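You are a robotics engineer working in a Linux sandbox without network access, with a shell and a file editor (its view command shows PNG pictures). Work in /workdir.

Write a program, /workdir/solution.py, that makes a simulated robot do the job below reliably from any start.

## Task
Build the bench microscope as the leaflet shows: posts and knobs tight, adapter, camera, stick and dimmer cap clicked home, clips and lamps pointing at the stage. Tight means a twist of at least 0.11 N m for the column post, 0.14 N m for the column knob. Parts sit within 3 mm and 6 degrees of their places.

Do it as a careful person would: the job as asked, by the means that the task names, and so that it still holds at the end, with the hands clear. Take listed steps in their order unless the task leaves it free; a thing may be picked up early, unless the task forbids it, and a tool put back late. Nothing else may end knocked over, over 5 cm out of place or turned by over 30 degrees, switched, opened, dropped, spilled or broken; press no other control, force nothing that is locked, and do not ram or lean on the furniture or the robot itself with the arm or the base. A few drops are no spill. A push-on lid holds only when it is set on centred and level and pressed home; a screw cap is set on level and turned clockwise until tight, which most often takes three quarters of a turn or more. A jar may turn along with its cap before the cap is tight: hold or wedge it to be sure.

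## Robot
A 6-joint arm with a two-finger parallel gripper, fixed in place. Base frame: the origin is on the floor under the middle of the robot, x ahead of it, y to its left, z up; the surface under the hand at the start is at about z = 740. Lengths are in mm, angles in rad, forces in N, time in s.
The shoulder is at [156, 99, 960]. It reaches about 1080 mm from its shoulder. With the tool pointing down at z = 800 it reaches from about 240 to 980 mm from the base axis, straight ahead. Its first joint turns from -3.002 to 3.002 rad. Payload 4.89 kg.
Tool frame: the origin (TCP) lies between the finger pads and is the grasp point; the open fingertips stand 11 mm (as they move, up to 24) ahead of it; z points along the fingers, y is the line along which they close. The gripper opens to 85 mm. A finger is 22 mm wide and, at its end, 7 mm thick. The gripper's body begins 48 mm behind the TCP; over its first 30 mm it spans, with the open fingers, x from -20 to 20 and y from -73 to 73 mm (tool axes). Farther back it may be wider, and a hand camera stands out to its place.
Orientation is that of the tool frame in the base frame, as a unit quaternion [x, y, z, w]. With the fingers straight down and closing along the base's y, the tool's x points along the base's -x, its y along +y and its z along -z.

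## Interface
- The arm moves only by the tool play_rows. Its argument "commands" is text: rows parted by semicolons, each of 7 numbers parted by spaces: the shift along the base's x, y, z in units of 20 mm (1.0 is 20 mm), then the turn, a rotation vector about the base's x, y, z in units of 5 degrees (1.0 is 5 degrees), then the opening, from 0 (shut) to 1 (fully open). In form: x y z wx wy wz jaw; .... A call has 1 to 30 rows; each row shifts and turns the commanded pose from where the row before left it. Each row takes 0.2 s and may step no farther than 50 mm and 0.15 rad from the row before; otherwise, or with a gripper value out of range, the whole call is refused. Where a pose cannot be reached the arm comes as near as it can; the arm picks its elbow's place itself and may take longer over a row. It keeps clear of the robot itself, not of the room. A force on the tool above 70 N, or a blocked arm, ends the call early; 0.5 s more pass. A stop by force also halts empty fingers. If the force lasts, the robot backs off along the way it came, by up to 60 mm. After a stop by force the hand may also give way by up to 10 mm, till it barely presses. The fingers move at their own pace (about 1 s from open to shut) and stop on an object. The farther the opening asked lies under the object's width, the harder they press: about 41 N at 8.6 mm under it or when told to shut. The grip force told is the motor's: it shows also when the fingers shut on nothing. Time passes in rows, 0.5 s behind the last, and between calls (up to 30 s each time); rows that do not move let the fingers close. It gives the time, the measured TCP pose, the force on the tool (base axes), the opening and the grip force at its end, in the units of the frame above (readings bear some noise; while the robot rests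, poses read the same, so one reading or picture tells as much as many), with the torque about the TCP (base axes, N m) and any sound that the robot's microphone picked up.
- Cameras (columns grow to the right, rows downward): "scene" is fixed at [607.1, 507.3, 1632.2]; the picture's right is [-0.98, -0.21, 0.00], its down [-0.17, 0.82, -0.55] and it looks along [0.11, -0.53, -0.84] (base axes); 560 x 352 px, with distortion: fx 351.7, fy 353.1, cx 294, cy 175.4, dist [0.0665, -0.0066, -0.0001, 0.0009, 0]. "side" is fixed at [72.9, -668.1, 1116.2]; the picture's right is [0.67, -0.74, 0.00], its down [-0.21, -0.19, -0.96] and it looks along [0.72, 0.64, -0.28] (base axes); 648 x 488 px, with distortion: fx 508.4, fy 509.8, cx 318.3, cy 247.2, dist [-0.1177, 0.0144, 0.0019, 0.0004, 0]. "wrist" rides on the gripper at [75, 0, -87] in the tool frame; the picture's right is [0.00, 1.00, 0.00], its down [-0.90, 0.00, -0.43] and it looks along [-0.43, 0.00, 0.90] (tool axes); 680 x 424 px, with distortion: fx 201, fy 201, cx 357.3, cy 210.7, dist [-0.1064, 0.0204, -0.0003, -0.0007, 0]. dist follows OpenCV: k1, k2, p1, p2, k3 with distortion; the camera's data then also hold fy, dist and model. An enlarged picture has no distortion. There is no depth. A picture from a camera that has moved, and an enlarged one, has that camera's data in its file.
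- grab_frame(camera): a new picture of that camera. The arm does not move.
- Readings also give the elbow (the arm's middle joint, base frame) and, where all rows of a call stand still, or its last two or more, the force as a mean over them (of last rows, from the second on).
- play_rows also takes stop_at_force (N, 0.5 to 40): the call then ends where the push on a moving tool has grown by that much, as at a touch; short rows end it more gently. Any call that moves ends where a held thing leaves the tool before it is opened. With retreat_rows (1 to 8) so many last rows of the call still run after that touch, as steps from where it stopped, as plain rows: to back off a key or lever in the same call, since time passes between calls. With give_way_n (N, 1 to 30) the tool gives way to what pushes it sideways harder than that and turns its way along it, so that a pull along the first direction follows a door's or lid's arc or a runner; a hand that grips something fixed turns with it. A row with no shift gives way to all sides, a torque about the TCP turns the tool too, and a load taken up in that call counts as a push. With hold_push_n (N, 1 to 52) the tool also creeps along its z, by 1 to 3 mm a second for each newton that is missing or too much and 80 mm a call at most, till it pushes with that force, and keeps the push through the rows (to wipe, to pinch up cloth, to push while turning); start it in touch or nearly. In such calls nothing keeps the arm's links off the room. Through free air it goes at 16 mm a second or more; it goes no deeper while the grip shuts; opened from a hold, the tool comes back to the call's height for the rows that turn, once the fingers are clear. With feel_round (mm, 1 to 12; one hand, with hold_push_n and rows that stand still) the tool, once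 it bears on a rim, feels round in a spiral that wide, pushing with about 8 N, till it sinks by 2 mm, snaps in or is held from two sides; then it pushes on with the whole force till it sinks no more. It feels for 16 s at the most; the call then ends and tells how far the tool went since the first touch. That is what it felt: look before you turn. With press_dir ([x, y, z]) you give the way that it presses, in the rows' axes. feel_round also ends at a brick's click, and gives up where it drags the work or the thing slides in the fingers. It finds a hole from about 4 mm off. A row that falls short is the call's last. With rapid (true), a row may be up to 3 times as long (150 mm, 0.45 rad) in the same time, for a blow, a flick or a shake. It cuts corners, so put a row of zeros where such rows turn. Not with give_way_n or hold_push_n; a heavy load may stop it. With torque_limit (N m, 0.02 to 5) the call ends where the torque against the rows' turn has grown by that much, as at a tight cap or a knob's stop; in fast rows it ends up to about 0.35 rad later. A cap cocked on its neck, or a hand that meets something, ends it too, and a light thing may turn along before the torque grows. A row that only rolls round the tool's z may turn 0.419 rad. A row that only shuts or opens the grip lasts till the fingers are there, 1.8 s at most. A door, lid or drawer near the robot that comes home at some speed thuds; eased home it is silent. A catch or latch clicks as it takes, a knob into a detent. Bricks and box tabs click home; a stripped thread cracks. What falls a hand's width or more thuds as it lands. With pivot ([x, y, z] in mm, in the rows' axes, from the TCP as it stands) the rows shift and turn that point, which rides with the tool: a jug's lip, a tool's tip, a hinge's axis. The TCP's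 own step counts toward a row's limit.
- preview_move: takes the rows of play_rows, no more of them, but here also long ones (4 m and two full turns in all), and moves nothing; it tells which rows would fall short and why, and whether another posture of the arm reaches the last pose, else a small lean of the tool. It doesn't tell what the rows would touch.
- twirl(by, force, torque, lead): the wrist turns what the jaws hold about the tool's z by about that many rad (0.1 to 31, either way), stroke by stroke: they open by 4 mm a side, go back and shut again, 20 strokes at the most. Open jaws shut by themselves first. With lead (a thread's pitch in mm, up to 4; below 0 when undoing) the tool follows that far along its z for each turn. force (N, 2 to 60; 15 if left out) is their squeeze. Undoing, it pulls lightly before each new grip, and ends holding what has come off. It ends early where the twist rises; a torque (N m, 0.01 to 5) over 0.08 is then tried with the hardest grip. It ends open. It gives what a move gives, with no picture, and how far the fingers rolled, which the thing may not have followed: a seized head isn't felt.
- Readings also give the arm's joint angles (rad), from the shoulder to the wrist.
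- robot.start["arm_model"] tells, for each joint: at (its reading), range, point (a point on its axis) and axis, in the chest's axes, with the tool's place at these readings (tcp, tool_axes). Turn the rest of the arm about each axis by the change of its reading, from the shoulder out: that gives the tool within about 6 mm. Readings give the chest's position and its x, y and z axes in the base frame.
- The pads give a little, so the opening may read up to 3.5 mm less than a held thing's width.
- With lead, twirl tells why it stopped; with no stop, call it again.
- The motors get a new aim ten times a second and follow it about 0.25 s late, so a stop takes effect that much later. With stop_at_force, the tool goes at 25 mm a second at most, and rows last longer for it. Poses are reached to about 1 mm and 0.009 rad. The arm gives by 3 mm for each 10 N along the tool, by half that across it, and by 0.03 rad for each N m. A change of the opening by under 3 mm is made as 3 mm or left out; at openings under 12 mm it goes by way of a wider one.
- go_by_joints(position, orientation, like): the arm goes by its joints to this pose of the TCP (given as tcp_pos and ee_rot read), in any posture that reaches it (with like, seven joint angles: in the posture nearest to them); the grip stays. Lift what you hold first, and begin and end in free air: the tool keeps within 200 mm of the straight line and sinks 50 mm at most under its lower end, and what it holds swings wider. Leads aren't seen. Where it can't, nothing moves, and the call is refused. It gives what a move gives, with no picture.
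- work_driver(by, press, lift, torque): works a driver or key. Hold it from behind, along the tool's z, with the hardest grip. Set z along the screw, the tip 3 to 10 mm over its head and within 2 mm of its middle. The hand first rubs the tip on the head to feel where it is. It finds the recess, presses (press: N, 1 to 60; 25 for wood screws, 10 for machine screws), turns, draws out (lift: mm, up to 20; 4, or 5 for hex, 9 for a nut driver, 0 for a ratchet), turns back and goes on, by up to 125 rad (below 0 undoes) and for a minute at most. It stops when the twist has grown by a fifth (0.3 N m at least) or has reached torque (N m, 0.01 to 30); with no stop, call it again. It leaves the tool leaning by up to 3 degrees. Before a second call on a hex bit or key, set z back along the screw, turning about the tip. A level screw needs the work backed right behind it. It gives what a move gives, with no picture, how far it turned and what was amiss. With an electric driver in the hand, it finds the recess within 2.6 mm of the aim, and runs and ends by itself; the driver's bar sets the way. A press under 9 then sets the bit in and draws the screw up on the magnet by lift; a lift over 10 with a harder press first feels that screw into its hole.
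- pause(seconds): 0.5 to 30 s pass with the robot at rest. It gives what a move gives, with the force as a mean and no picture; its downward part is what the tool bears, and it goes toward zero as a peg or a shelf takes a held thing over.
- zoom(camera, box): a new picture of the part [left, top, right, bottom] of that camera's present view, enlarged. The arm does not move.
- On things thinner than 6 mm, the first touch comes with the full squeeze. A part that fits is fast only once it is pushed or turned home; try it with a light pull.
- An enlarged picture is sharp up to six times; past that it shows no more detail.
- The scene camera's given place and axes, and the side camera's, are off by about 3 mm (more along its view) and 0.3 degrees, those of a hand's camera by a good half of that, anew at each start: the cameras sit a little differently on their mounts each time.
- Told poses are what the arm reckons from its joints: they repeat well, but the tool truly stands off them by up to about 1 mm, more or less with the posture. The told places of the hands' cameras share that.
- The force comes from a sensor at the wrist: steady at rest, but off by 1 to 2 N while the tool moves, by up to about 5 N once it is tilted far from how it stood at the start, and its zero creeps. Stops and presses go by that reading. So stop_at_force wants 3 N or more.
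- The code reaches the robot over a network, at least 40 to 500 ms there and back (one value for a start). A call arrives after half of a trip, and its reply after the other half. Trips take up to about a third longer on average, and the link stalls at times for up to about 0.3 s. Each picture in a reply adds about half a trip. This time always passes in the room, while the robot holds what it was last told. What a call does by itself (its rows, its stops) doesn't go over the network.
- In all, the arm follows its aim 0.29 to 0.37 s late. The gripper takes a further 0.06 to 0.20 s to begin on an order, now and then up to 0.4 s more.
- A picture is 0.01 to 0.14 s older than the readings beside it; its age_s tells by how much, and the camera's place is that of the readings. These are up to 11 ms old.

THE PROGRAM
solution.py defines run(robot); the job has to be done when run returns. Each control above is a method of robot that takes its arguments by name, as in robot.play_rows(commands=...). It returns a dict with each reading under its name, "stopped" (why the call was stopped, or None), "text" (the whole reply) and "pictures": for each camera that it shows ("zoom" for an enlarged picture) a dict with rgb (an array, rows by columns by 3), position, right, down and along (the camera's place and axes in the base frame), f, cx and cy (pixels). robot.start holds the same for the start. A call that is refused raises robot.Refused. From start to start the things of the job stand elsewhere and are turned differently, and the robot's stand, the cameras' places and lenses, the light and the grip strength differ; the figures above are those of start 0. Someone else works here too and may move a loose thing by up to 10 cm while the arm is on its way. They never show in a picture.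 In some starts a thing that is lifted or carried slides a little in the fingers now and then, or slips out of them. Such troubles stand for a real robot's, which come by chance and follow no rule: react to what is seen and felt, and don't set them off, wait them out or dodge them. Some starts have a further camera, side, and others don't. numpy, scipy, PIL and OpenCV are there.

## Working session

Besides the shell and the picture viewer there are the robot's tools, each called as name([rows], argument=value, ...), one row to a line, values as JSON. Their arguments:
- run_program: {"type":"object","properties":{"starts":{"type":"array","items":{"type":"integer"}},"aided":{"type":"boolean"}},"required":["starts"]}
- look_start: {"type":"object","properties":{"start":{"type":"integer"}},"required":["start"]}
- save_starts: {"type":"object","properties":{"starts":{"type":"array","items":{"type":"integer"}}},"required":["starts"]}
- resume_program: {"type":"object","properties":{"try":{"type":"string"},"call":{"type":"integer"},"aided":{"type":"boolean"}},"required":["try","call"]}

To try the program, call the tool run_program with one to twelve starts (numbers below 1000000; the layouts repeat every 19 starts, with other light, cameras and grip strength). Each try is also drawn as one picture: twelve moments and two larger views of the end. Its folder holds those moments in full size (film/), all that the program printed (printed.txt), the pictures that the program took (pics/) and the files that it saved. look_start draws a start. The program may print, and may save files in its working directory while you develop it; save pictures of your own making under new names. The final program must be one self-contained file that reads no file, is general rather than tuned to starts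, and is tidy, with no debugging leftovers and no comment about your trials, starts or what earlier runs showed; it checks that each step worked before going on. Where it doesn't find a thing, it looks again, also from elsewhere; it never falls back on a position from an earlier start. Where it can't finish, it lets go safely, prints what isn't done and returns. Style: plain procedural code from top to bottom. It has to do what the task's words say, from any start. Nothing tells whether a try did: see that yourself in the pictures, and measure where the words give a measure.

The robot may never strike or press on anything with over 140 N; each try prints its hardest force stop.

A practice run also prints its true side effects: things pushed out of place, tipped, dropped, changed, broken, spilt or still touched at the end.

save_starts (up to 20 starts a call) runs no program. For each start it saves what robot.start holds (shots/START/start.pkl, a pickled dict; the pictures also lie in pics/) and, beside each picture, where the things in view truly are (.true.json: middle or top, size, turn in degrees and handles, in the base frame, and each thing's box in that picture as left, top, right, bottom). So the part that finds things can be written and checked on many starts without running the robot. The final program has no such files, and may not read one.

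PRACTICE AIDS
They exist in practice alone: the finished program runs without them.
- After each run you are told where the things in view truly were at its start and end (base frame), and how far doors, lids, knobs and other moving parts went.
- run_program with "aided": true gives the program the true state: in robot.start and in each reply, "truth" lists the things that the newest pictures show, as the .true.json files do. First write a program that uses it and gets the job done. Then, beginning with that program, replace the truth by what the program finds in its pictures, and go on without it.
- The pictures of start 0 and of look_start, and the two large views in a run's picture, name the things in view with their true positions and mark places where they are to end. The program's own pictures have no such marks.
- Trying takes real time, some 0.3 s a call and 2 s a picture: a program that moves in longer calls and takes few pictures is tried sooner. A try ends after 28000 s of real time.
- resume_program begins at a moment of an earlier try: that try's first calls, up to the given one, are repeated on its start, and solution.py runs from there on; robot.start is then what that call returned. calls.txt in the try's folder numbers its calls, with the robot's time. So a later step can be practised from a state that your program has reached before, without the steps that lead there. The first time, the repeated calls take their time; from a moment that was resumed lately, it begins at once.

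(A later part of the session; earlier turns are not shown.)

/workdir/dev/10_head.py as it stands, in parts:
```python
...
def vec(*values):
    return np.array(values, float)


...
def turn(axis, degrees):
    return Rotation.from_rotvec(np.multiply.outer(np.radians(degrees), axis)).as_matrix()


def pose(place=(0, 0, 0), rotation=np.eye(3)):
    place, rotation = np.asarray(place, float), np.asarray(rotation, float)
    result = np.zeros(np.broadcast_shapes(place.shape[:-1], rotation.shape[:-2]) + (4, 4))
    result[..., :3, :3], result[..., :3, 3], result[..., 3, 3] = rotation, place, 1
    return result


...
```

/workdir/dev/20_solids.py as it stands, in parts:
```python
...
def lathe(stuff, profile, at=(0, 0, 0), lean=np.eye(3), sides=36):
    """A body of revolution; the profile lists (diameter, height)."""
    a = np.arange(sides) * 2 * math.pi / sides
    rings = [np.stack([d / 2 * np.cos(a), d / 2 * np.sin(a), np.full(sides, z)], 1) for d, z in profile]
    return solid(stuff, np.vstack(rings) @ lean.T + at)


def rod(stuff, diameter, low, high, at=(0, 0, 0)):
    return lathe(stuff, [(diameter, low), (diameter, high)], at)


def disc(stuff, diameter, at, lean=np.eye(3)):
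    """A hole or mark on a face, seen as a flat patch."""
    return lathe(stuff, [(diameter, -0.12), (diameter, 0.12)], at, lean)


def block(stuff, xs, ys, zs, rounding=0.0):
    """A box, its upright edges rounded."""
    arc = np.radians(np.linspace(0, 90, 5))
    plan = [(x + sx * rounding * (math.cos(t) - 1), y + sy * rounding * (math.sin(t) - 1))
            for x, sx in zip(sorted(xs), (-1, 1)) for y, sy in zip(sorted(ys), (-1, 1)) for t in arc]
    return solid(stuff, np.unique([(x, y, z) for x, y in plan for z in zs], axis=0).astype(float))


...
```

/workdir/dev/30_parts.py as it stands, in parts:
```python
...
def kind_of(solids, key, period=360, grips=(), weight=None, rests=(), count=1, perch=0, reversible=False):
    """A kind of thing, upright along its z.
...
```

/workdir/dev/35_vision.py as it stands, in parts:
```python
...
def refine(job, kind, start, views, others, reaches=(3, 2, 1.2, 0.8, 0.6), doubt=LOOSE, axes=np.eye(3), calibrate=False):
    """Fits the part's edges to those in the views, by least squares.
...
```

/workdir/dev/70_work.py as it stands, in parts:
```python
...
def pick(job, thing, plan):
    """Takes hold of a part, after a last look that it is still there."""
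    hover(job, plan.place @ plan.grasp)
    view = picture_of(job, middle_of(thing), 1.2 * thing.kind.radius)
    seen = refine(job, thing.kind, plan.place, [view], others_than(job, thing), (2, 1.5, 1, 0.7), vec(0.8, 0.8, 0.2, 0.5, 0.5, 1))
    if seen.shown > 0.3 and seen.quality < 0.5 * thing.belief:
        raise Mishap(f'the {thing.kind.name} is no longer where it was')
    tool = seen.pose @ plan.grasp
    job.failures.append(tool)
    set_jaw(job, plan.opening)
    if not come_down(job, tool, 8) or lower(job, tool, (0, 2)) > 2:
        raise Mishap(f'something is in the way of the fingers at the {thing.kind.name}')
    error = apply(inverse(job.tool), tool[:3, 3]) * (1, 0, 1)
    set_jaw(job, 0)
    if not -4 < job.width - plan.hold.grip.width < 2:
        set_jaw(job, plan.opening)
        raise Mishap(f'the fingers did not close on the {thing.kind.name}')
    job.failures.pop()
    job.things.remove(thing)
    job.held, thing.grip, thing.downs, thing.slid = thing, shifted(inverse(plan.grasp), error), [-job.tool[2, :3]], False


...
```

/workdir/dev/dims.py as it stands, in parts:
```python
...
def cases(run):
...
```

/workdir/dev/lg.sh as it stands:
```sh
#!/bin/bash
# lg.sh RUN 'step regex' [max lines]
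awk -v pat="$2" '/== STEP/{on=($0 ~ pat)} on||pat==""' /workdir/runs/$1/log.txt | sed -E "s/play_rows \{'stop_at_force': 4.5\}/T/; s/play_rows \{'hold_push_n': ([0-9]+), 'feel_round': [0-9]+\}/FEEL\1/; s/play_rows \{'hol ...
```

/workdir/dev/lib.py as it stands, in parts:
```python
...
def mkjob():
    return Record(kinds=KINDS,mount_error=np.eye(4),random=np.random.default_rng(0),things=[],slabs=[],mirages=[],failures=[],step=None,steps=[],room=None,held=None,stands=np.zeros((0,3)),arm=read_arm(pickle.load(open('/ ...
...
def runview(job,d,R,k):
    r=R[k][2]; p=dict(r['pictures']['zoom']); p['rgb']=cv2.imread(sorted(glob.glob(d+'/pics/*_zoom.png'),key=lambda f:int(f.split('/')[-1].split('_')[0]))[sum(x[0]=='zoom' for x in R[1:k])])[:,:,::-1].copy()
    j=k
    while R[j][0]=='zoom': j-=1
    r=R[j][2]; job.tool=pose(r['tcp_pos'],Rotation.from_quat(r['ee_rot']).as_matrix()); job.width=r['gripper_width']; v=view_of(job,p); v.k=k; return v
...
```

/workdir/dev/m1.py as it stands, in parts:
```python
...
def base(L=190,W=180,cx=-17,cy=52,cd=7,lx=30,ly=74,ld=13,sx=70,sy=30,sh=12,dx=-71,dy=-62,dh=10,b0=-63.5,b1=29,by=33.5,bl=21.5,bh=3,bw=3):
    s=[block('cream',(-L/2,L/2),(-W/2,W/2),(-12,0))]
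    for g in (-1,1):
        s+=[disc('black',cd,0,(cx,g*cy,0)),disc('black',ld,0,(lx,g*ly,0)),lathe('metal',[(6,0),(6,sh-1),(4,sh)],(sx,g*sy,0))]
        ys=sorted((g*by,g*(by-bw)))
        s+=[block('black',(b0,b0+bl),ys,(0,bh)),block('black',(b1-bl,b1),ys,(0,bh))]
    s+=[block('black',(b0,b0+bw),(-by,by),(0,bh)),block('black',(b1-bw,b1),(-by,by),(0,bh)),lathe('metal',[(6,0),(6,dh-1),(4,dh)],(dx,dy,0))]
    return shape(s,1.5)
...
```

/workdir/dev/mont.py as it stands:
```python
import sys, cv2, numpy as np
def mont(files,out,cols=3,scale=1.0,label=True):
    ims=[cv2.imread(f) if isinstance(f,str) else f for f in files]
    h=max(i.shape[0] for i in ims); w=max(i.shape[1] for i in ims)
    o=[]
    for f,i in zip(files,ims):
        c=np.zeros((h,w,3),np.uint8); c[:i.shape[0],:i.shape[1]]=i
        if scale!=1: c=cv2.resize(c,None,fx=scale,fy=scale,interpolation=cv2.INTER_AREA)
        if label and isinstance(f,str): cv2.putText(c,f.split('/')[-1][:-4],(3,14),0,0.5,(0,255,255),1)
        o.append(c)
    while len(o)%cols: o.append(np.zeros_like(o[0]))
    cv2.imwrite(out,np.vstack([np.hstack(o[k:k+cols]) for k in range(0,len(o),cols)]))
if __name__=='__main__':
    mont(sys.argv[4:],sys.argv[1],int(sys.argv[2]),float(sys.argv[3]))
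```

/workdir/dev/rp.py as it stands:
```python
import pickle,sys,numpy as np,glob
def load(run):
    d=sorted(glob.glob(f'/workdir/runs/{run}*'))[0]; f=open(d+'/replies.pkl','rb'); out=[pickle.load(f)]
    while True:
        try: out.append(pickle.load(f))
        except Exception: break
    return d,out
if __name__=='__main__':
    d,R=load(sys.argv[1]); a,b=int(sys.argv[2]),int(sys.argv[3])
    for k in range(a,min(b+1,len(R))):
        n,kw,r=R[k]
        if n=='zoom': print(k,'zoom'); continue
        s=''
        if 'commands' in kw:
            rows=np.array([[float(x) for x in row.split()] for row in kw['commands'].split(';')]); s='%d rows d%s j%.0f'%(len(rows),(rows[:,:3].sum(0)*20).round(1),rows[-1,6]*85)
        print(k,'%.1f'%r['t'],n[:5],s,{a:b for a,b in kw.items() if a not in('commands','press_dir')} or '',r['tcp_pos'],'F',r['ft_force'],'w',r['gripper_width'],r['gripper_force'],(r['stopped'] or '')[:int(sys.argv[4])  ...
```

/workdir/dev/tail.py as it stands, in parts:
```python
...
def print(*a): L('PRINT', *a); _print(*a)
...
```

View /tmp/a.png

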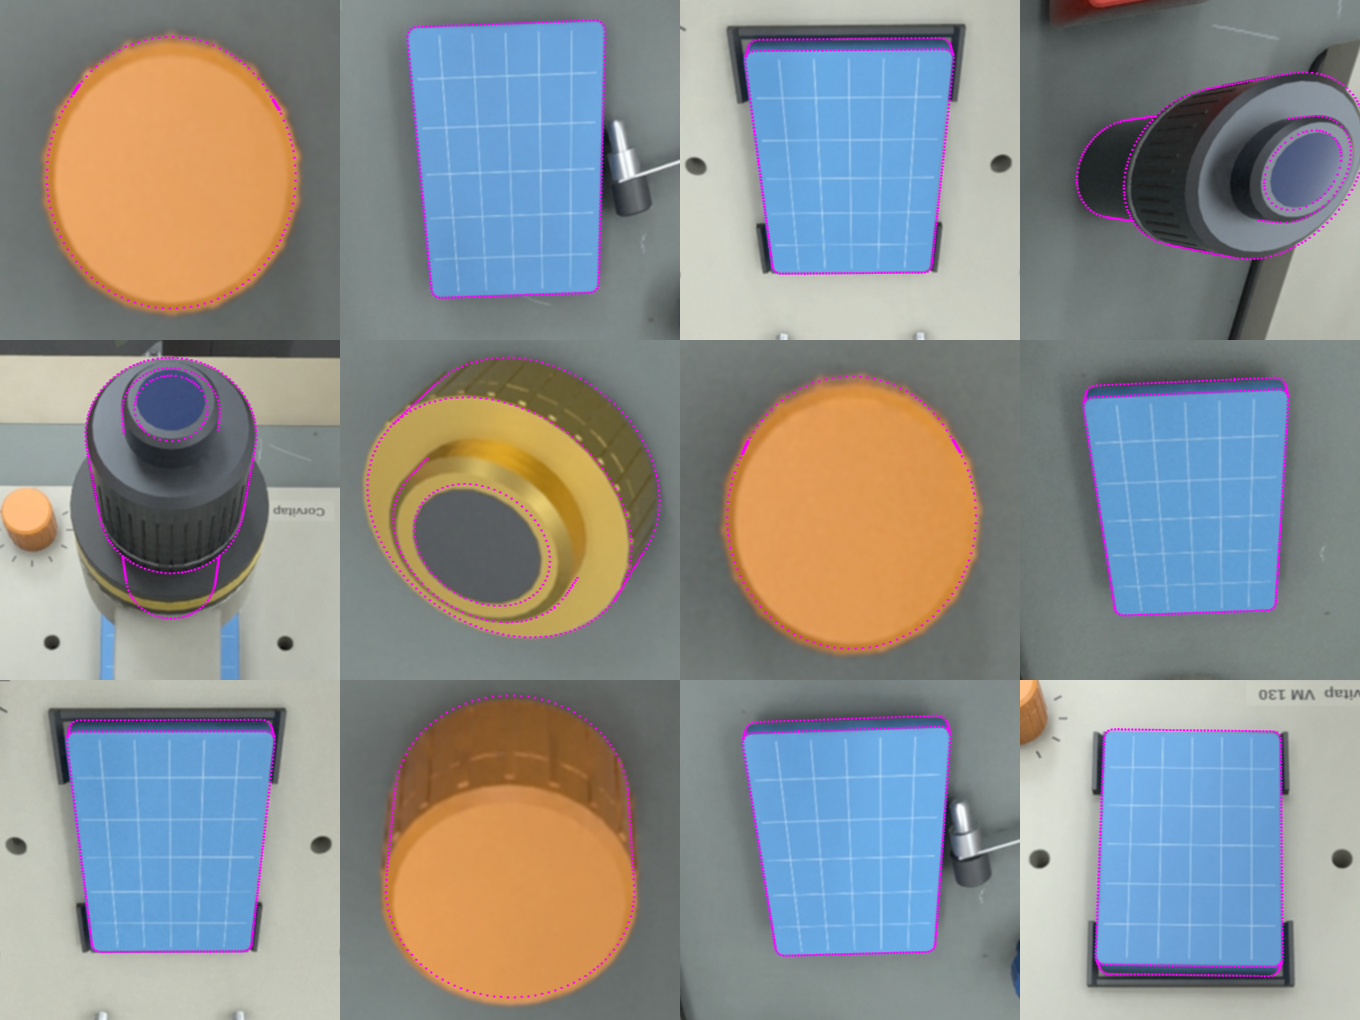

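```bash
cd /workdir/dev; export OMP_NUM_THREADS=1 OPENBLAS_NUM_THREADS=1; python - <<'E'
import pickle,numpy as np
S={}
for i in range(19):
    for t in pickle.load(open(f'/workdir/data/{i}/truth.pkl','rb'))[1]:
        if t['tilt']<1: S.setdefault(t['name'],[]).append((*t['size'],t['centre'][2]))
for n,v in S.items(): v=np.array(v); print(n,np.median(v[:,:3],0),sorted(set(v[:,3].round(1))))
E
cat > dimfit.py <<'E'
from dims import *
def load(name,runs,levels):
    out=[]
    for run in runs:
        for job,n,ps,p,tilt,yaw,home in cases(run):
            if n!=name or 4<tilt<176: continue
            if tilt>90: p=p-8*Z
            lv=min(levels,key=lambda z:abs(z-p[2]))
            if abs(lv-p[2])>3: continue
            T=pose(job.base.pose[:3,3]+(p[0],p[1],lv),turn(Z,yaw)); out.append([job,[runview(job,job.d,job.R,job.zooms[i-1]) for i in ps],T])
    return out
def fit(make,P,C,key=0):
    def score(P,keep=False):
        k=kind_of(make(**P),key); s=[]
        for c in C:
            f=refine(c[0],k,c[2],c[1],[],(1.5,1,.6,.5),vec(2,2,.01,.05,.05,2)); s.append(f.edges)
            if keep: c[2]=f.pose
        return np.mean(s)
    best=score(P,True); print('start %.3f'%best,len(C))
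    for step in (1,.5,.25):
        for it in range(2):
            for a in P:
                for d in (step,-step):
                    Q=dict(P); Q[a]+=d
                    try: s=score(Q)
                    except Exception: continue
                    if s>best+0.002: best,P=s,Q; break
            best=score(P,True)
    k=kind_of(make(**P),key)
    print('end %.3f'%best,P,'free z',[round(refine(c[0],k,c[2],c[1],[],(1.5,1,.6,.5),vec(2,2,3,.05,.05,2)).pose[2,3]-c[2][2,3],1) for c in C],flush=True)
E
cat > e.py <<'E'
from dimfit import *
R=['013_start1','013_start4','012_start1']
print('cap'); fit(lambda d,h,c,b:[lathe('orange',[(d-2*b,0),(d,b+.01),(d,h-c),(d-2*c,h)])],dict(d=22,h=17,c=1,b=0.25),load('dimmer cap',R,(-18,0))[:6])
print('plate'); fit(lambda l,w,h,r:[block('sky',(-l,l),(-w,w),(0,h),r)],dict(l=42,w=30,h=8,r=3),load('stage plate',R,(-10,0)))
print('lens'); fit(lambda d,s,t,c,h,g,e:[lathe('black', [(d, s), (d, t-c), (d-2*c, t)]), lathe('black', [(28, 0), (32, 2), (32, s)]),lathe('black', [(23, t), (23, h-e), (23-2*e, h)]), disc('any', g, h * Z)],dict(d=42,s=45,t=76,c=1.5,h=83,g=16,e=1),load('zoom lens',R,(-18,60)))
print('adapter'); fit(lambda d,t,h,g,e,b:[rod('gold', d, 0, t), lathe('gold', [(b, t), (b, h-e), (b-2*e, h)]),disc('any', g, h * Z)],dict(d=34,t=15,h=22,g=16,e=1,b=23),load('adapter',R,(-18,)))
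print('knob'); fit(lambda d,s,h,c,b:[lathe('blue', [(d, s), (d, h-c), (d-2*c, h)]), rod('blue', b, 0, s)],dict(d=27.6,s=12,h=24,c=1.5,b=20),load('column knob',R,(-18,-26,94)))
print('ring'); fit(lambda d,s,h,g,a,b:[rod('black', d, s, h), rod('black', 44, 0, s), rod('gold', d+.2, a, b),disc('black', g, h * Z)],dict(d=58,s=20,h=32,g=33,a=23.7,b=28.7),load('ring light',R,(-18,-26)))
E
time python e.py 2>&1 | sed 's/np.float64//g'
```

```text
stage plate [60. 84.  8.] [np.float64(760.0)]
spacer tube [26. 26. 74.] [np.float64(777.0), np.float64(785.0)]
lens arm [122. 132.  34.] [np.float64(765.0)]
ring light [58. 58. 32.] [np.float64(756.0), np.float64(764.0)]
small monitor [80. 12. 78.] [np.float64(787.0)]
side lamp [31. 18. 72.] [np.float64(776.0), np.float64(784.0), np.float64(786.0)]
column post [ 16.  16. 105.] [np.float64(800.0)]
column knob [28. 28. 24.] [np.float64(752.0), np.float64(760.0)]
mount adapter [34. 34. 22.] [np.float64(759.0)]
zoom lens [42. 42. 84.] [np.float64(782.0), np.float64(790.0)]
stage clip [42. 13. 31.] [np.float64(767.0)]
cap
start 0.783 6
end 0.870 {'d': 22, 'h': 16.25, 'c': 1, 'b': 0.25} free z [(0.0), (0.0), (0.4), (0.6), (0.1), (0.3)]
plate
start 0.873 6
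end 0.924 {'l': 42, 'w': 30, 'h': 7.25, 'r': 3} free z [(-0.1), (0.5), (0.2), (0.4), (0.0), (0.2)]
lens
start 0.564 3
end 0.754 {'d': 42.0, 's': 46.75, 't': 75.5, 'c': 1.5, 'h': 84.5, 'g': 16, 'e': 1.25} free z [(0.4), (0.5), (0.6)]
adapter
start 0.884 1
end 0.913 {'d': 34.25, 't': 14.75, 'h': 22.25, 'g': 16, 'e': 1.5, 'b': 23} free z [(0.6)]
knob
start 0.736 4
end 0.857 {'d': 28.1, 's': 12.0, 'h': 23.5, 'c': 1.5, 'b': 20} free z [(0.3), (0.5), (0.0), (0.5)]
ring
start 0.858 1
end 0.859 {'d': 58, 's': 20, 'h': 32.25, 'g': 33, 'a': 23.7, 'b': 28.7} free z [(0.3)]
real	0m28.546s
user	0m28.505s
sys	0m0.303s
```

```bash
cd /workdir/dev; ./lg.sh 013_start1 'lens arm|knob|post' 100 200 | grep -v "grip ok" | sed -E 's/last look //' | tail -46; python - <<'E'
import rp
d,R=rp.load('013_start1')
for k,(n,kw,r) in enumerate(R[1:],1):
    if n=='twirl' and k>500: print(k,r['text'][:420].replace('\n',' | '))
E
```

```text
c274 p102 plan 0.1s cost 1.8 w16 lean 0 open 26/26 tilt 0/0 at [ 0. 0. 88.] to (68.0 29.9 0.0 t0 y-15)
c282 p103 picked w 16.0 q0.54 s1.00 [-0. 0.1 0. ] err [-0.2 0. -0.3]
c290 p106 sighted e0.89 s0.46 [0.3 0. 0. ]
c295 p106 T [68.1 29.9 90.7] F [0.1, -0.6, -2.4] w 16.0
c295 p106 sink left 3.1 off [-0.1 0. ] F [ 0.1 -0.6 -2.4]
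c296 p106 twirl {'by': 30, 'torque': 0.16, 'lead': 1} [68. 30.3 88.9] F [-0.2, -0.5, -0.1] w 25.0 [18.326]
c297 p106 twirl {'by': 30, 'torque': 0.16, 'lead': 1} [67.6 30.4 89.1] F [0.2, -0.3, -0.2] w 25.0 the twist at the wrist rose to the torque asked for [0.314]
c297 p106 fasten True
c304 p108 inspect True 0.67 (68.5 30.2 -0.1 t0 y-18) moved 0.3 misfit 0.6 -0.1 0.2 0.0
c452 p148 == STEP lens arm cpu 46
c458 p151 inspect True 0.69 (137.1 164.9 -18.1 t0 y-0) moved 0.1 
c458 p151 plan 0.1s cost 2.3 w32 lean 0 open 42/42 tilt 0/0 at [-48.2 0. 32.1] to (68.0 -0.1 74.0 t0 y-0)
c466 p152 picked w 32.0 q0.79 s1.00 [0. 0.2 0. ] err [0.1 0. 0.4]
c476 p155 sighted e0.95 s0.10 [0.1 0.2 0. ]
c481 p155 sink left 0.1 off [0.3 0.6] F [-0.2 0.1 -1.7]
c481 p155 fasten True
c488 p157 inspect True 0.70 (68.9 0.7 74.9 t5 y0) moved 3.3 misfit 1.2 0.9 5.1 0.1
c488 p157 plan 0.0s cost 2.0 w32 lean 0 open 42/42 tilt 5/5 at [-48.2 0. 22.1] to (68.9 0.7 74.0 t5 y0)
c496 p158 picked w 32.0 q0.76 s0.87 [ 0.3 -0. 0.2] err [0.1 0. 0.1]
c497 p158 T [19.4 0.5 92.9] F [-0.2, -0.7, 0.1] w 32.0
c497 p158 sink left 1.2 off [ 0.4 -0.2] F [-0.2 -0.7 0.1]
c497 p158 fasten True
c504 p160 inspect True 0.76 (68.9 0.6 75.1 t5 y0) moved 0.9 misfit 1.1 1.1 5.4 0.1
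c504 p160 == STEP column knob cpu 47
c510 p163 inspect True 0.69 (-17.4 331.3 -17.3 t0 y14) moved 0.4 
c510 p163 plan 0.5s cost 2.5 w28 lean 0 open 38/38 tilt 0/0 at [ 0. 0. 36.1] to (68.0 -30.1 94.0 t0 y-30)
c518 p164 picked w 28.1 q0.81 s1.00 [-0.2 0.1 0.1] err [-0.3 0. 0.6]
c527 p167 sighted e0.42 s0.37 [-0.5 0.7 -0. ]
c530 p167 T [ 67.8 -29.5 143. ] F [0.2, -0.7, 0.0] w 28.1
c531 p167 FEEL12 [ 68.8 -29.7 134.9] F [0.3, -0.3, -0.2] w 28.1 sank[[1.1, -0.3, -7.8]]
c532 p167 T [ 68.8 -29.7 134.9] F [0.3, -0.5, -0.9] w 28.1
c532 p167 sink left 4.0 off [ 1. -0.1] F [ 0.3 -0.5 -0.9]
c533 p167 twirl {'by': 30, 'torque': 0.2, 'lead': 1} [ 68.3 -29.9 134. ] F [0.4, 0.0, -0.8] w 41.3 [18.5]
c534 p167 twirl {'by': 30, 'torque': 0.2, 'lead': 1} [ 68.1 -30.4 134.8] F [0.3, -0.2, -0.6] w 41.3 the twist at the wrist rose to the torque asked for [0.489]
c534 p167 fasten True
c540 p169 inspect True 0.68 (68.6 -30.1 94.3 t3 y-30) moved 0.3 misfit 0.6 0.3 2.7 0.0
c540 p169 == STEP column knob cpu 48
c546 p172 inspect True 0.57 (-18.3 241.5 -18.7 t2 y-4) moved 0.9 
c546 p172 plan 2.2s cost 4.3 w28 lean 0 open 38/38 tilt 2/0 at [ 0. 0. 39.9] to (68.0 29.9 94.0 t0 y0)
c554 p173 picked w 28.1 q0.66 s1.00 [0.3 0.1 0. ] err [-0.6 0. -0.2]
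c563 p176 sighted e0.61 s0.55 [0.6 0.2 0. ]
c568 p176 T [ 68.8 30.4 136.8] F [0.1, -0.7, -0.5] w 27.7
c568 p176 sink left 3.5 off [0.5 0.4] F [ 0.1 -0.7 -0.5]
c569 p176 twirl {'by': 30, 'torque': 0.2, 'lead': 1} [ 68.6 30.4 134.7] F [-0.2, -0.2, -0.4] w 41.3 the twist at the wrist rose to the torque asked for [17.977]
c569 p176 fasten True
c575 p178 inspect True 0.64 (68.7 30.7 95.2 t1 y-4) moved 1.3 misfit 1.0 1.2 1.1 0.0
533 t: 1129.2 | tcp_pos: [688.2, -102.1, 900.5] | ee_rot: [0.999, 0.046, -0.005, -0.002] | ft_force: [0.4, 0.0, -0.8] | mean force: [0.27, 0.13, -0.84] | wrist_torque: [0.02, 0.04, 0.04] | gripper_width: 41.3 | gripper_force: 0.2 | joint angles: [-0.374, 0.456, 0.0, 1.646, 2.089, 1.571, 2.677] | elbow: [236.2, -62.0, 1342.1] | chest position: [0.0, -0.1, 960.1] | chest axes: [[1.0, 0.0, 0.0], [0.0, 1.0, 0.0], [0.0, 0.0, 1.0]] | fingers rolled: 
534 t: 1152.6 | tcp_pos: [688.0, -102.6, 901.3] | ee_rot: [-0.278, 0.961, 0.004, -0.005] | ft_force: [0.3, -0.2, -0.6] | mean force: [0.28, -0.33, -0.72] | wrist_torque: [-0.01, 0.01, 0.02] | gripper_width: 41.3 | gripper_force: 0.0 | joint angles: [-0.374, 0.454, 0.0, 1.644, 2.084, 1.571, -0.937] | elbow: [236.2, -62.0, 1342.1] | chest position: [0.0, -0.1, 960.1] | chest axes: [[1.0, 0.0, 0.0], [0.0, 1.0, 0.0], [0.0, 0.0, 1.0]] | fingers roll
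569 t: 1279.7 | tcp_pos: [688.5, -41.8, 901.2] | ee_rot: [0.913, 0.408, 0.003, -0.003] | ft_force: [-0.2, -0.2, -0.4] | mean force: [-0.18, -0.25, -0.39] | wrist_torque: [0.03, -0.06, 0.03] | gripper_width: 41.3 | gripper_force: 0.0 | joint angles: [-0.284, 0.435, 0.0, 1.677, 2.114, 1.564, 2.019] | elbow: [234.1, -43.1, 1345.0] | chest position: [0.0, -0.1, 960.1] | chest axes: [[1.0, 0.0, 0.0], [0.0, 1.0, 0.0], [0.0, 0.0, 1.0]] | fingers rolle
```

```bash
cd /workdir/dev; ls ../runs/003_start0/pics/*.png | wc -l; ls ../runs/003_start0/pics/*.png | xargs -n1 basename | tr '\n' ' '; python mont.py /tmp/a.png 5 0.4 ../runs/003_start0/pics/*zoom.png
```

```text
14
000_scene.png 000_side.png 000_wrist.png 002_wrist.png 003_zoom.png 004_zoom.png 005_zoom.png 006_zoom.png 007_zoom.png 009_zoom.png 010_zoom.png 011_zoom.png 012_zoom.png 013_zoom.png 
```

View /tmp/a.png

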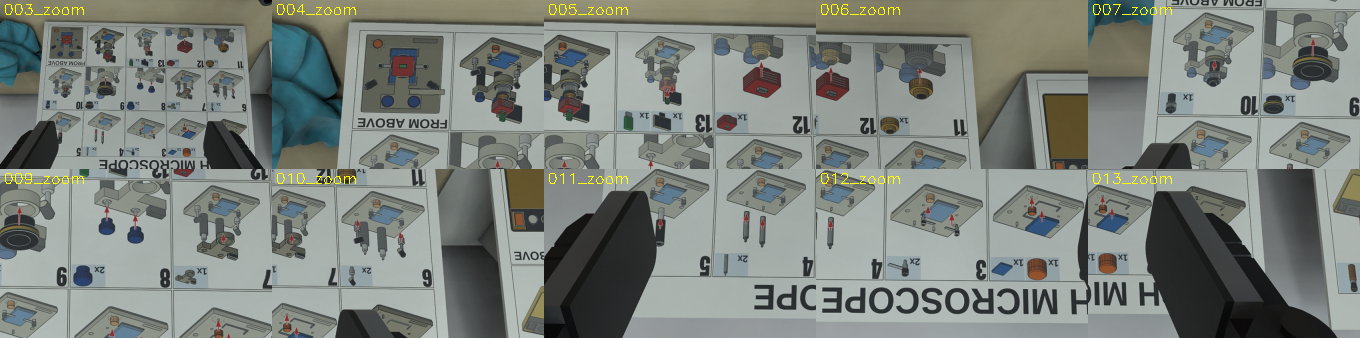

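```bash
cd /workdir/dev; python - <<'E'
import cv2,mont,numpy as np,glob
P='../runs/003_start0/pics/'
a=cv2.imread(P+'004_zoom.png')[::-1,::-1]; b=cv2.imread(P+'005_zoom.png')[::-1,::-1]
g=lambda im:(255*(im/255.)**0.7).astype(np.uint8)
ims=[cv2.resize(g(x),None,fx=1.9,fy=1.9,interpolation=cv2.INTER_CUBIC) for x in (a[110:350,0:240],a[110:350,240:480],b[100:340,20:260],b[100:340,260:500])]
print(sorted(glob.glob('../runs/004_start0/my/*'))[:60])
mont.mont(ims,'/tmp/a.png',4,0.8)
E
```

```text
['../runs/004_start0/my/adapter_0.pkl', '../runs/004_start0/my/adapter_0.png', '../runs/004_start0/my/adapter_1.pkl', '../runs/004_start0/my/adapter_1.png', '../runs/004_start0/my/adapter_2.pkl', '../runs/004_start0/my/adapter_2.png', '../runs/004_start0/my/arm_0.pkl', '../runs/004_start0/my/arm_0.png', '../runs/004_start0/my/arm_1.pkl', '../runs/004_start0/my/arm_1.png', '../runs/004_start0/my/arm_2.pkl', '../runs/004_start0/my/arm_2.png', '../runs/004_start0/my/base_0.pkl', '../runs/004_start0/my/base_0.png', '../runs/004_start0/my/base_1.pkl', '../runs/004_start0/my/base_1.png', '../runs/004_start0/my/base_2.pkl', '../runs/004_start0/my/base_2.png', '../runs/004_start0/my/cam_0.pkl', '../runs/004_start0/my/cam_0.png', '../runs/004_start0/my/cam_1.pkl', '../runs/004_start0/my/cam_1.png', '../runs/004_start0/my/cam_2.pkl', '../runs/004_start0/my/cam_2.png', '../runs/004_start0/my/cap_0.pkl', '../runs/004_start0/my/cap_0.png', '../runs/004_start0/my/cap_1.pkl', '../runs/004_start0/my/cap_1.png', '../runs/004_start0/my/cap_2.pkl', '../runs/004_start0/my/cap_2.png', '../runs/004_start0/my/clipA_0.pkl', '../runs/004_start0/my/clipA_0.png', '../runs/004_start0/my/clipA_1.pkl', '../runs/004_start0/my/clipA_1.png', '../runs/004_start0/my/clipA_2.pkl', '../runs/004_start0/my/clipA_2.png',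 '../runs/004_start0/my/clipB_0.pkl', '../runs/004_start0/my/clipB_0.png', '../runs/004_start0/my/clipB_1.pkl', '../runs/004_start0/my/clipB_1.png', '../runs/004_start0/my/clipB_2.pkl', '../runs/004_start0/my/clipB_2.png', '../runs/004_start0/my/cliphold_0.pkl', '../runs/004_start0/my/cliphold_0.png', '../runs/004_start0/my/cliphold_1.pkl', '../runs/004_start0/my/cliphold_1.png', '../runs/004_start0/my/cliphold_2.pkl', '../runs/004_start0/my/cliphold_2.png', '../runs/004_start0/my/knob_0.pkl', '../runs/004_start0/my/knob_0.png', '../runs/004_start0/my/knob_1.pkl', '../runs/004_start0/my/knob_1.png', '../runs/004_start0/my/knob_2.pkl', '../runs/004_start0/my/knob_2.png', '../runs/004_start0/my/lampL_0.pkl', '../runs/004_start0/my/lampL_0.png', '../runs/004_start0/my/lampL_1.pkl', '../runs/004_start0/my/lampL_1.png', '../runs/004_start0/my/lampL_2.pkl', '../runs/004_start0/my/lampL_2.png']
```

View /tmp/a.png

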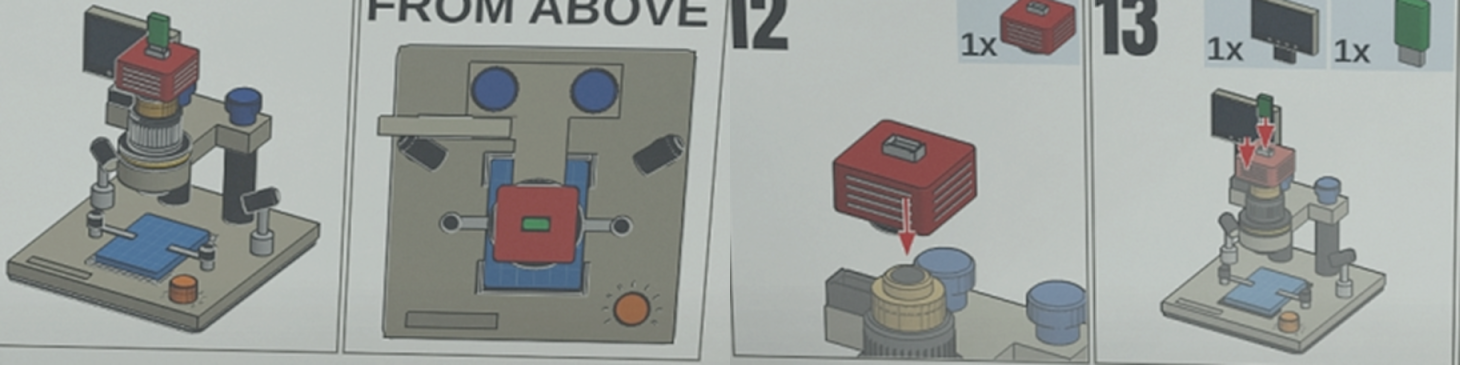

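```bash
cd /workdir/dev; export OMP_NUM_THREADS=1 OPENBLAS_NUM_THREADS=1; cat > e.py <<'E'
from lib import *
P=pickle.load(open('../runs/014_start4/prev.pkl','rb')); print(type(P),len(P),[type(x) for x in P[0]]); print(str(P[0])[:600])
print(vars(mkjob().arm))
E
python e.py; cat ../runs/014_start4/solution.py | tail -32
```

```text
<class 'list'> 260 [<class 'numpy.ndarray'>, <class 'numpy.ndarray'>, <class 'numpy.ndarray'>, <class 'str'>]
(array([[-8.88657873e-01,  6.59076841e-02,  4.53809830e-01,
         4.39722911e+02],
       [ 5.86970058e-02,  9.97825725e-01, -2.99747282e-02,
         3.22756398e+02],
       [-4.54798687e-01,  0.00000000e+00, -8.90594270e-01,
         8.10477812e+02],
       [ 0.00000000e+00,  0.00000000e+00,  0.00000000e+00,
         1.00000000e+00]]), array([0.56548336, 0.39954075, 2.35844686, 3.14896773, 1.84260147,
       0.57729567]), array([323.58405897, 167.31084331, 987.91575926]), 'every row is in reach')
{'origin': array([ 6.010e+01, -1.000e-01,  9.599e+02]), 'side': np.float64(134.00852), 'upper': np.float64(424.97048927777575), 'fore': np.float64(391.9647177593801), 'wrist': np.float64(100.06463999999995), 'hand': np.float64(241.97026000000008), 'ranges': array([[-2.96706,  2.96706],
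       [-1.65806,  1.95477],
       [ 0.03491,  2.86234],
       [-1.15192,  4.76475],
       [-2.96706,  2.96706],
       [-3.05433,  3.05433]])}


def arm_points(arm, joints):
    """Elbow, both wrist joints, the wrist's centre and the tool's pose."""
    pan, lift, elbow, bend, swing, roll = np.degrees(np.moveaxis(joints, -1, 0))
    plane = turn(Z, pan)
    wrist = plane @ turn(Y, lift + elbow - bend)
    rotation = wrist @ turn(X, 90 - swing) @ DOWN @ turn(Z, roll)
    a = arm.origin + arm.upper * (plane @ turn(Y, lift))[..., 2]
    b = a + arm.fore * (plane @ turn(Y, lift + elbow))[..., 2]
    c = b + arm.side * plane[..., 1]
    d = c + arm.wrist * wrist[..., 0]
    return a, b, c, d, pose(d + arm.hand * rotation[..., 2], rotation)



import pickle
def run(robot):
    s=robot.start; arm=read_arm(s); T0=pose(s['tcp_pos'],Rotation.from_quat(s['ee_rot']).as_matrix()); rng=np.random.default_rng(0); out=[]
    j0=joints_for(arm,T0)[0]
    while len(out)<260:
        p=vec(rng.uniform(380,720),rng.uniform(-480,450),rng.uniform(752,860)); d=heading(p)+rng.uniform(-100,100); tilt=rng.uniform(0,64)
        T=pose(p,turn(Z,d)@turn(Y,-tilt)@DOWN); j,ok=joints_for(arm,T); a,b,c,e,_=arm_points(arm,j)
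        r=np.linalg.norm(b[:2]-arm.origin[:2])
        if not 150<r<340 or abs(j[4]-math.pi/2)>1.15 or abs(j[5])>2.9: continue
        H=shifted(T,(1050-p[2])*Z); path=np.array([T0,H]+[shifted(T,h*Z) for h in (100,50,0)])
        turns = Rotation.from_matrix(path[1:, :3, :3] @ np.swapaxes(path[:-1, :3, :3], 1, 2)).as_rotvec()
        rows = np.column_stack([np.diff(path[:, :3, 3], axis=0) / 20, np.degrees(turns) / 5, np.ones(len(turns))])
        try: t=robot.preview_move(commands='; '.join(' '.join(f'{v:.4f}' for v in row) for row in rows))['text']
        except robot.Refused as x: t='REF '+str(x)
        out.append((T,j,b,t))
    pickle.dump(out,open('prev.pkl','wb'))
```

```bash
cd /workdir/dev; export OMP_NUM_THREADS=1 OPENBLAS_NUM_THREADS=1; cat > e.py <<'E'
from lib import *
P=pickle.load(open('../runs/014_start4/prev.pkl','rb')); arm=mkjob().arm
for T,j,b,t in P:
    if 'every' not in t: print('SHORT',b.round(0),j.round(2),t[:200].replace('\n',' '))
ok=[(b,j) for T,j,b,t in P if 'every' in t]
for b,j in sorted(ok,key=lambda x:x[0][2])[:14]: print(b.round(0),'out %.0f'%np.linalg.norm(b[:2]-arm.origin[:2]),j.round(2))
print(sorted(round(j[4],2) for b,j in ok)[-6:],sorted(round(j[4],2) for b,j in ok)[:4])
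E
python e.py | sed 's/np.float64//g'; python rp.py 013_start4 284 285 200; python -c "
import rp
d,R=rp.load('013_start4')
for k in (283,284,285):
    if R[k][0]!='zoom': print(R[k][2]['text'][-330:])"
```

```text
SHORT [347.  69. 934.] [0.23 0.56 2.4  2.81 2.66 1.74] would fall short: row 1, 2, 3, 4 (row 1: the arm would meet the robot's body; short by 50.0 mm and 0.192 rad; another posture of the arm reaches the last pose)
SHORT [ 211. -189.  814.] [-0.9   1.    2.44  4.55  1.42 -0.08] would fall short: row 4 (row 4: the arm would meet the robot's body; short by 22.0 mm and 0.0 rad; no clear posture reaches the last pose from here; it does with the tool turned by [-0.087, 0.07, -0.2
SHORT [ 159. -119.  883.] [-0.88  0.86  2.72  4.61  1.78  0.12] would fall short: row 4 (row 4: the arm would meet the robot's body; short by 5.0 mm and 0.0 rad; no clear posture reaches the last pose from here; it does with the tool turned by [-0.052, 0.122, -0.2
SHORT [ 325. -148.  917.] [-0.51  0.62  2.38  3.2   2.67  1.34] would fall short: row 1, 2, 3, 4 (row 1: the arm would meet the robot's body; short by 17.0 mm and 0.192 rad; another posture of the arm reaches the last pose)
[ 296. -132.  787.] out 270 [-0.51  1.07  2.34  4.43  2.11  0.3 ]
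[387.  31. 801.] out 328 [0.09 0.99 2.22 4.21 1.6  0.02]
[ 223. -158.  811.] out 227 [-0.77  1.03  2.47  4.59  1.37 -0.1 ]
[ 327. -147.  812.] out 305 [-0.5   0.97  2.29  4.21  1.74  0.12]
[388.  55. 828.] out 332 [ 0.17  0.91  2.24  4.13  1.25 -0.21]
[355.   9. 835.] out 295 [ 0.03  0.9   2.34  4.32  1.44 -0.07]
[ 270. -253.  837.] out 329 [-0.88  0.89  2.26  4.01  1.24 -0.27]
[288. 135. 839.] out 265 [0.53 0.9  2.42 4.23 2.02 0.32]
[231.  16. 845.] out 172 [ 0.09  1.    2.64  4.34  0.72 -0.72]
[ 307. -208.  846.] out 323 [-0.7   0.86  2.28  4.17  1.58  0.  ]
[ 219. -252.  848.] out 298 [-1.01  0.85  2.34  4.26  1.46 -0.06]
[361. 101. 849.] out 318 [0.32 0.85 2.3  3.88 2.35 0.66]
[ 229. -202.  852.] out 263 [-0.88  0.85  2.43  4.11  1.13 -0.38]
[351.  68. 852.] out 299 [ 0.23  0.84  2.35  4.14  1.48 -0.07]
[(2.45), (2.45), (2.48), (2.5), (2.5), (2.53)] [(0.48), (0.51), (0.57), (0.67)]
284 540.5 play_ 20 rows d[ -0.1  -0.4 -89.9] j23 {'stop_at_force': 4.5} [550.2, -264.4, 800.5] F [-0.7, 0.0, 0.9] w 23.5 0.0 
285 541.8 play_ 3 rows d[ 0.1 -0.2 -9.5] j23 {'stop_at_force': 4.5} [550.2, -264.4, 800.7] F [-0.6, 0.2, 0.8] w 23.5 0.1 
 0.56]
wrist_torque: [0.01, 0.06, 0.04]
gripper_width: 23.5
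gripper_force: 0.0
joint angles: [-1.105, 0.529, 0.0, 2.449, 3.693, 0.696, 2.203]
elbow: [162.1, -188.1, 1327.0]
joints allow a turn about the tool's z of: [0.698, -5.236]
chest position: [-0.1, 0.1, 960.0]
chest axes: [[1.0, 0.0, 0.0], [0.0, 1.0, 0.0], [0.0, 0.0, 1.0]]
, 0.9]
wrist_torque: [0.01, 0.05, 0.04]
gripper_width: 23.5
gripper_force: 0.0
joint angles: [-1.107, 0.845, 0.0, 2.396, 3.958, 0.696, 2.203]
elbow: [208.9, -280.8, 1241.9]
joints allow a turn about the tool's z of: [0.698, -5.236]
chest position: [-0.1, 0.1, 960.0]
chest axes: [[1.0, 0.0, 0.0], [0.0, 1.0, 0.0], [0.0, 0.0, 1.0]]
0.696, 2.203]
elbow: [208.9, -280.8, 1241.9]
out of reach, approached as far as the arm can: row 1 (row 1: the arm would meet the robot's body; short by 3.0 mm and 0.0 rad)
joints allow a turn about the tool's z of: [0.698, -5.236]
chest position: [-0.1, 0.1, 960.0]
chest axes: [[1.0, 0.0, 0.0], [0.0, 1.0, 0.0], [0.0, 0.0, 1.0]]
```

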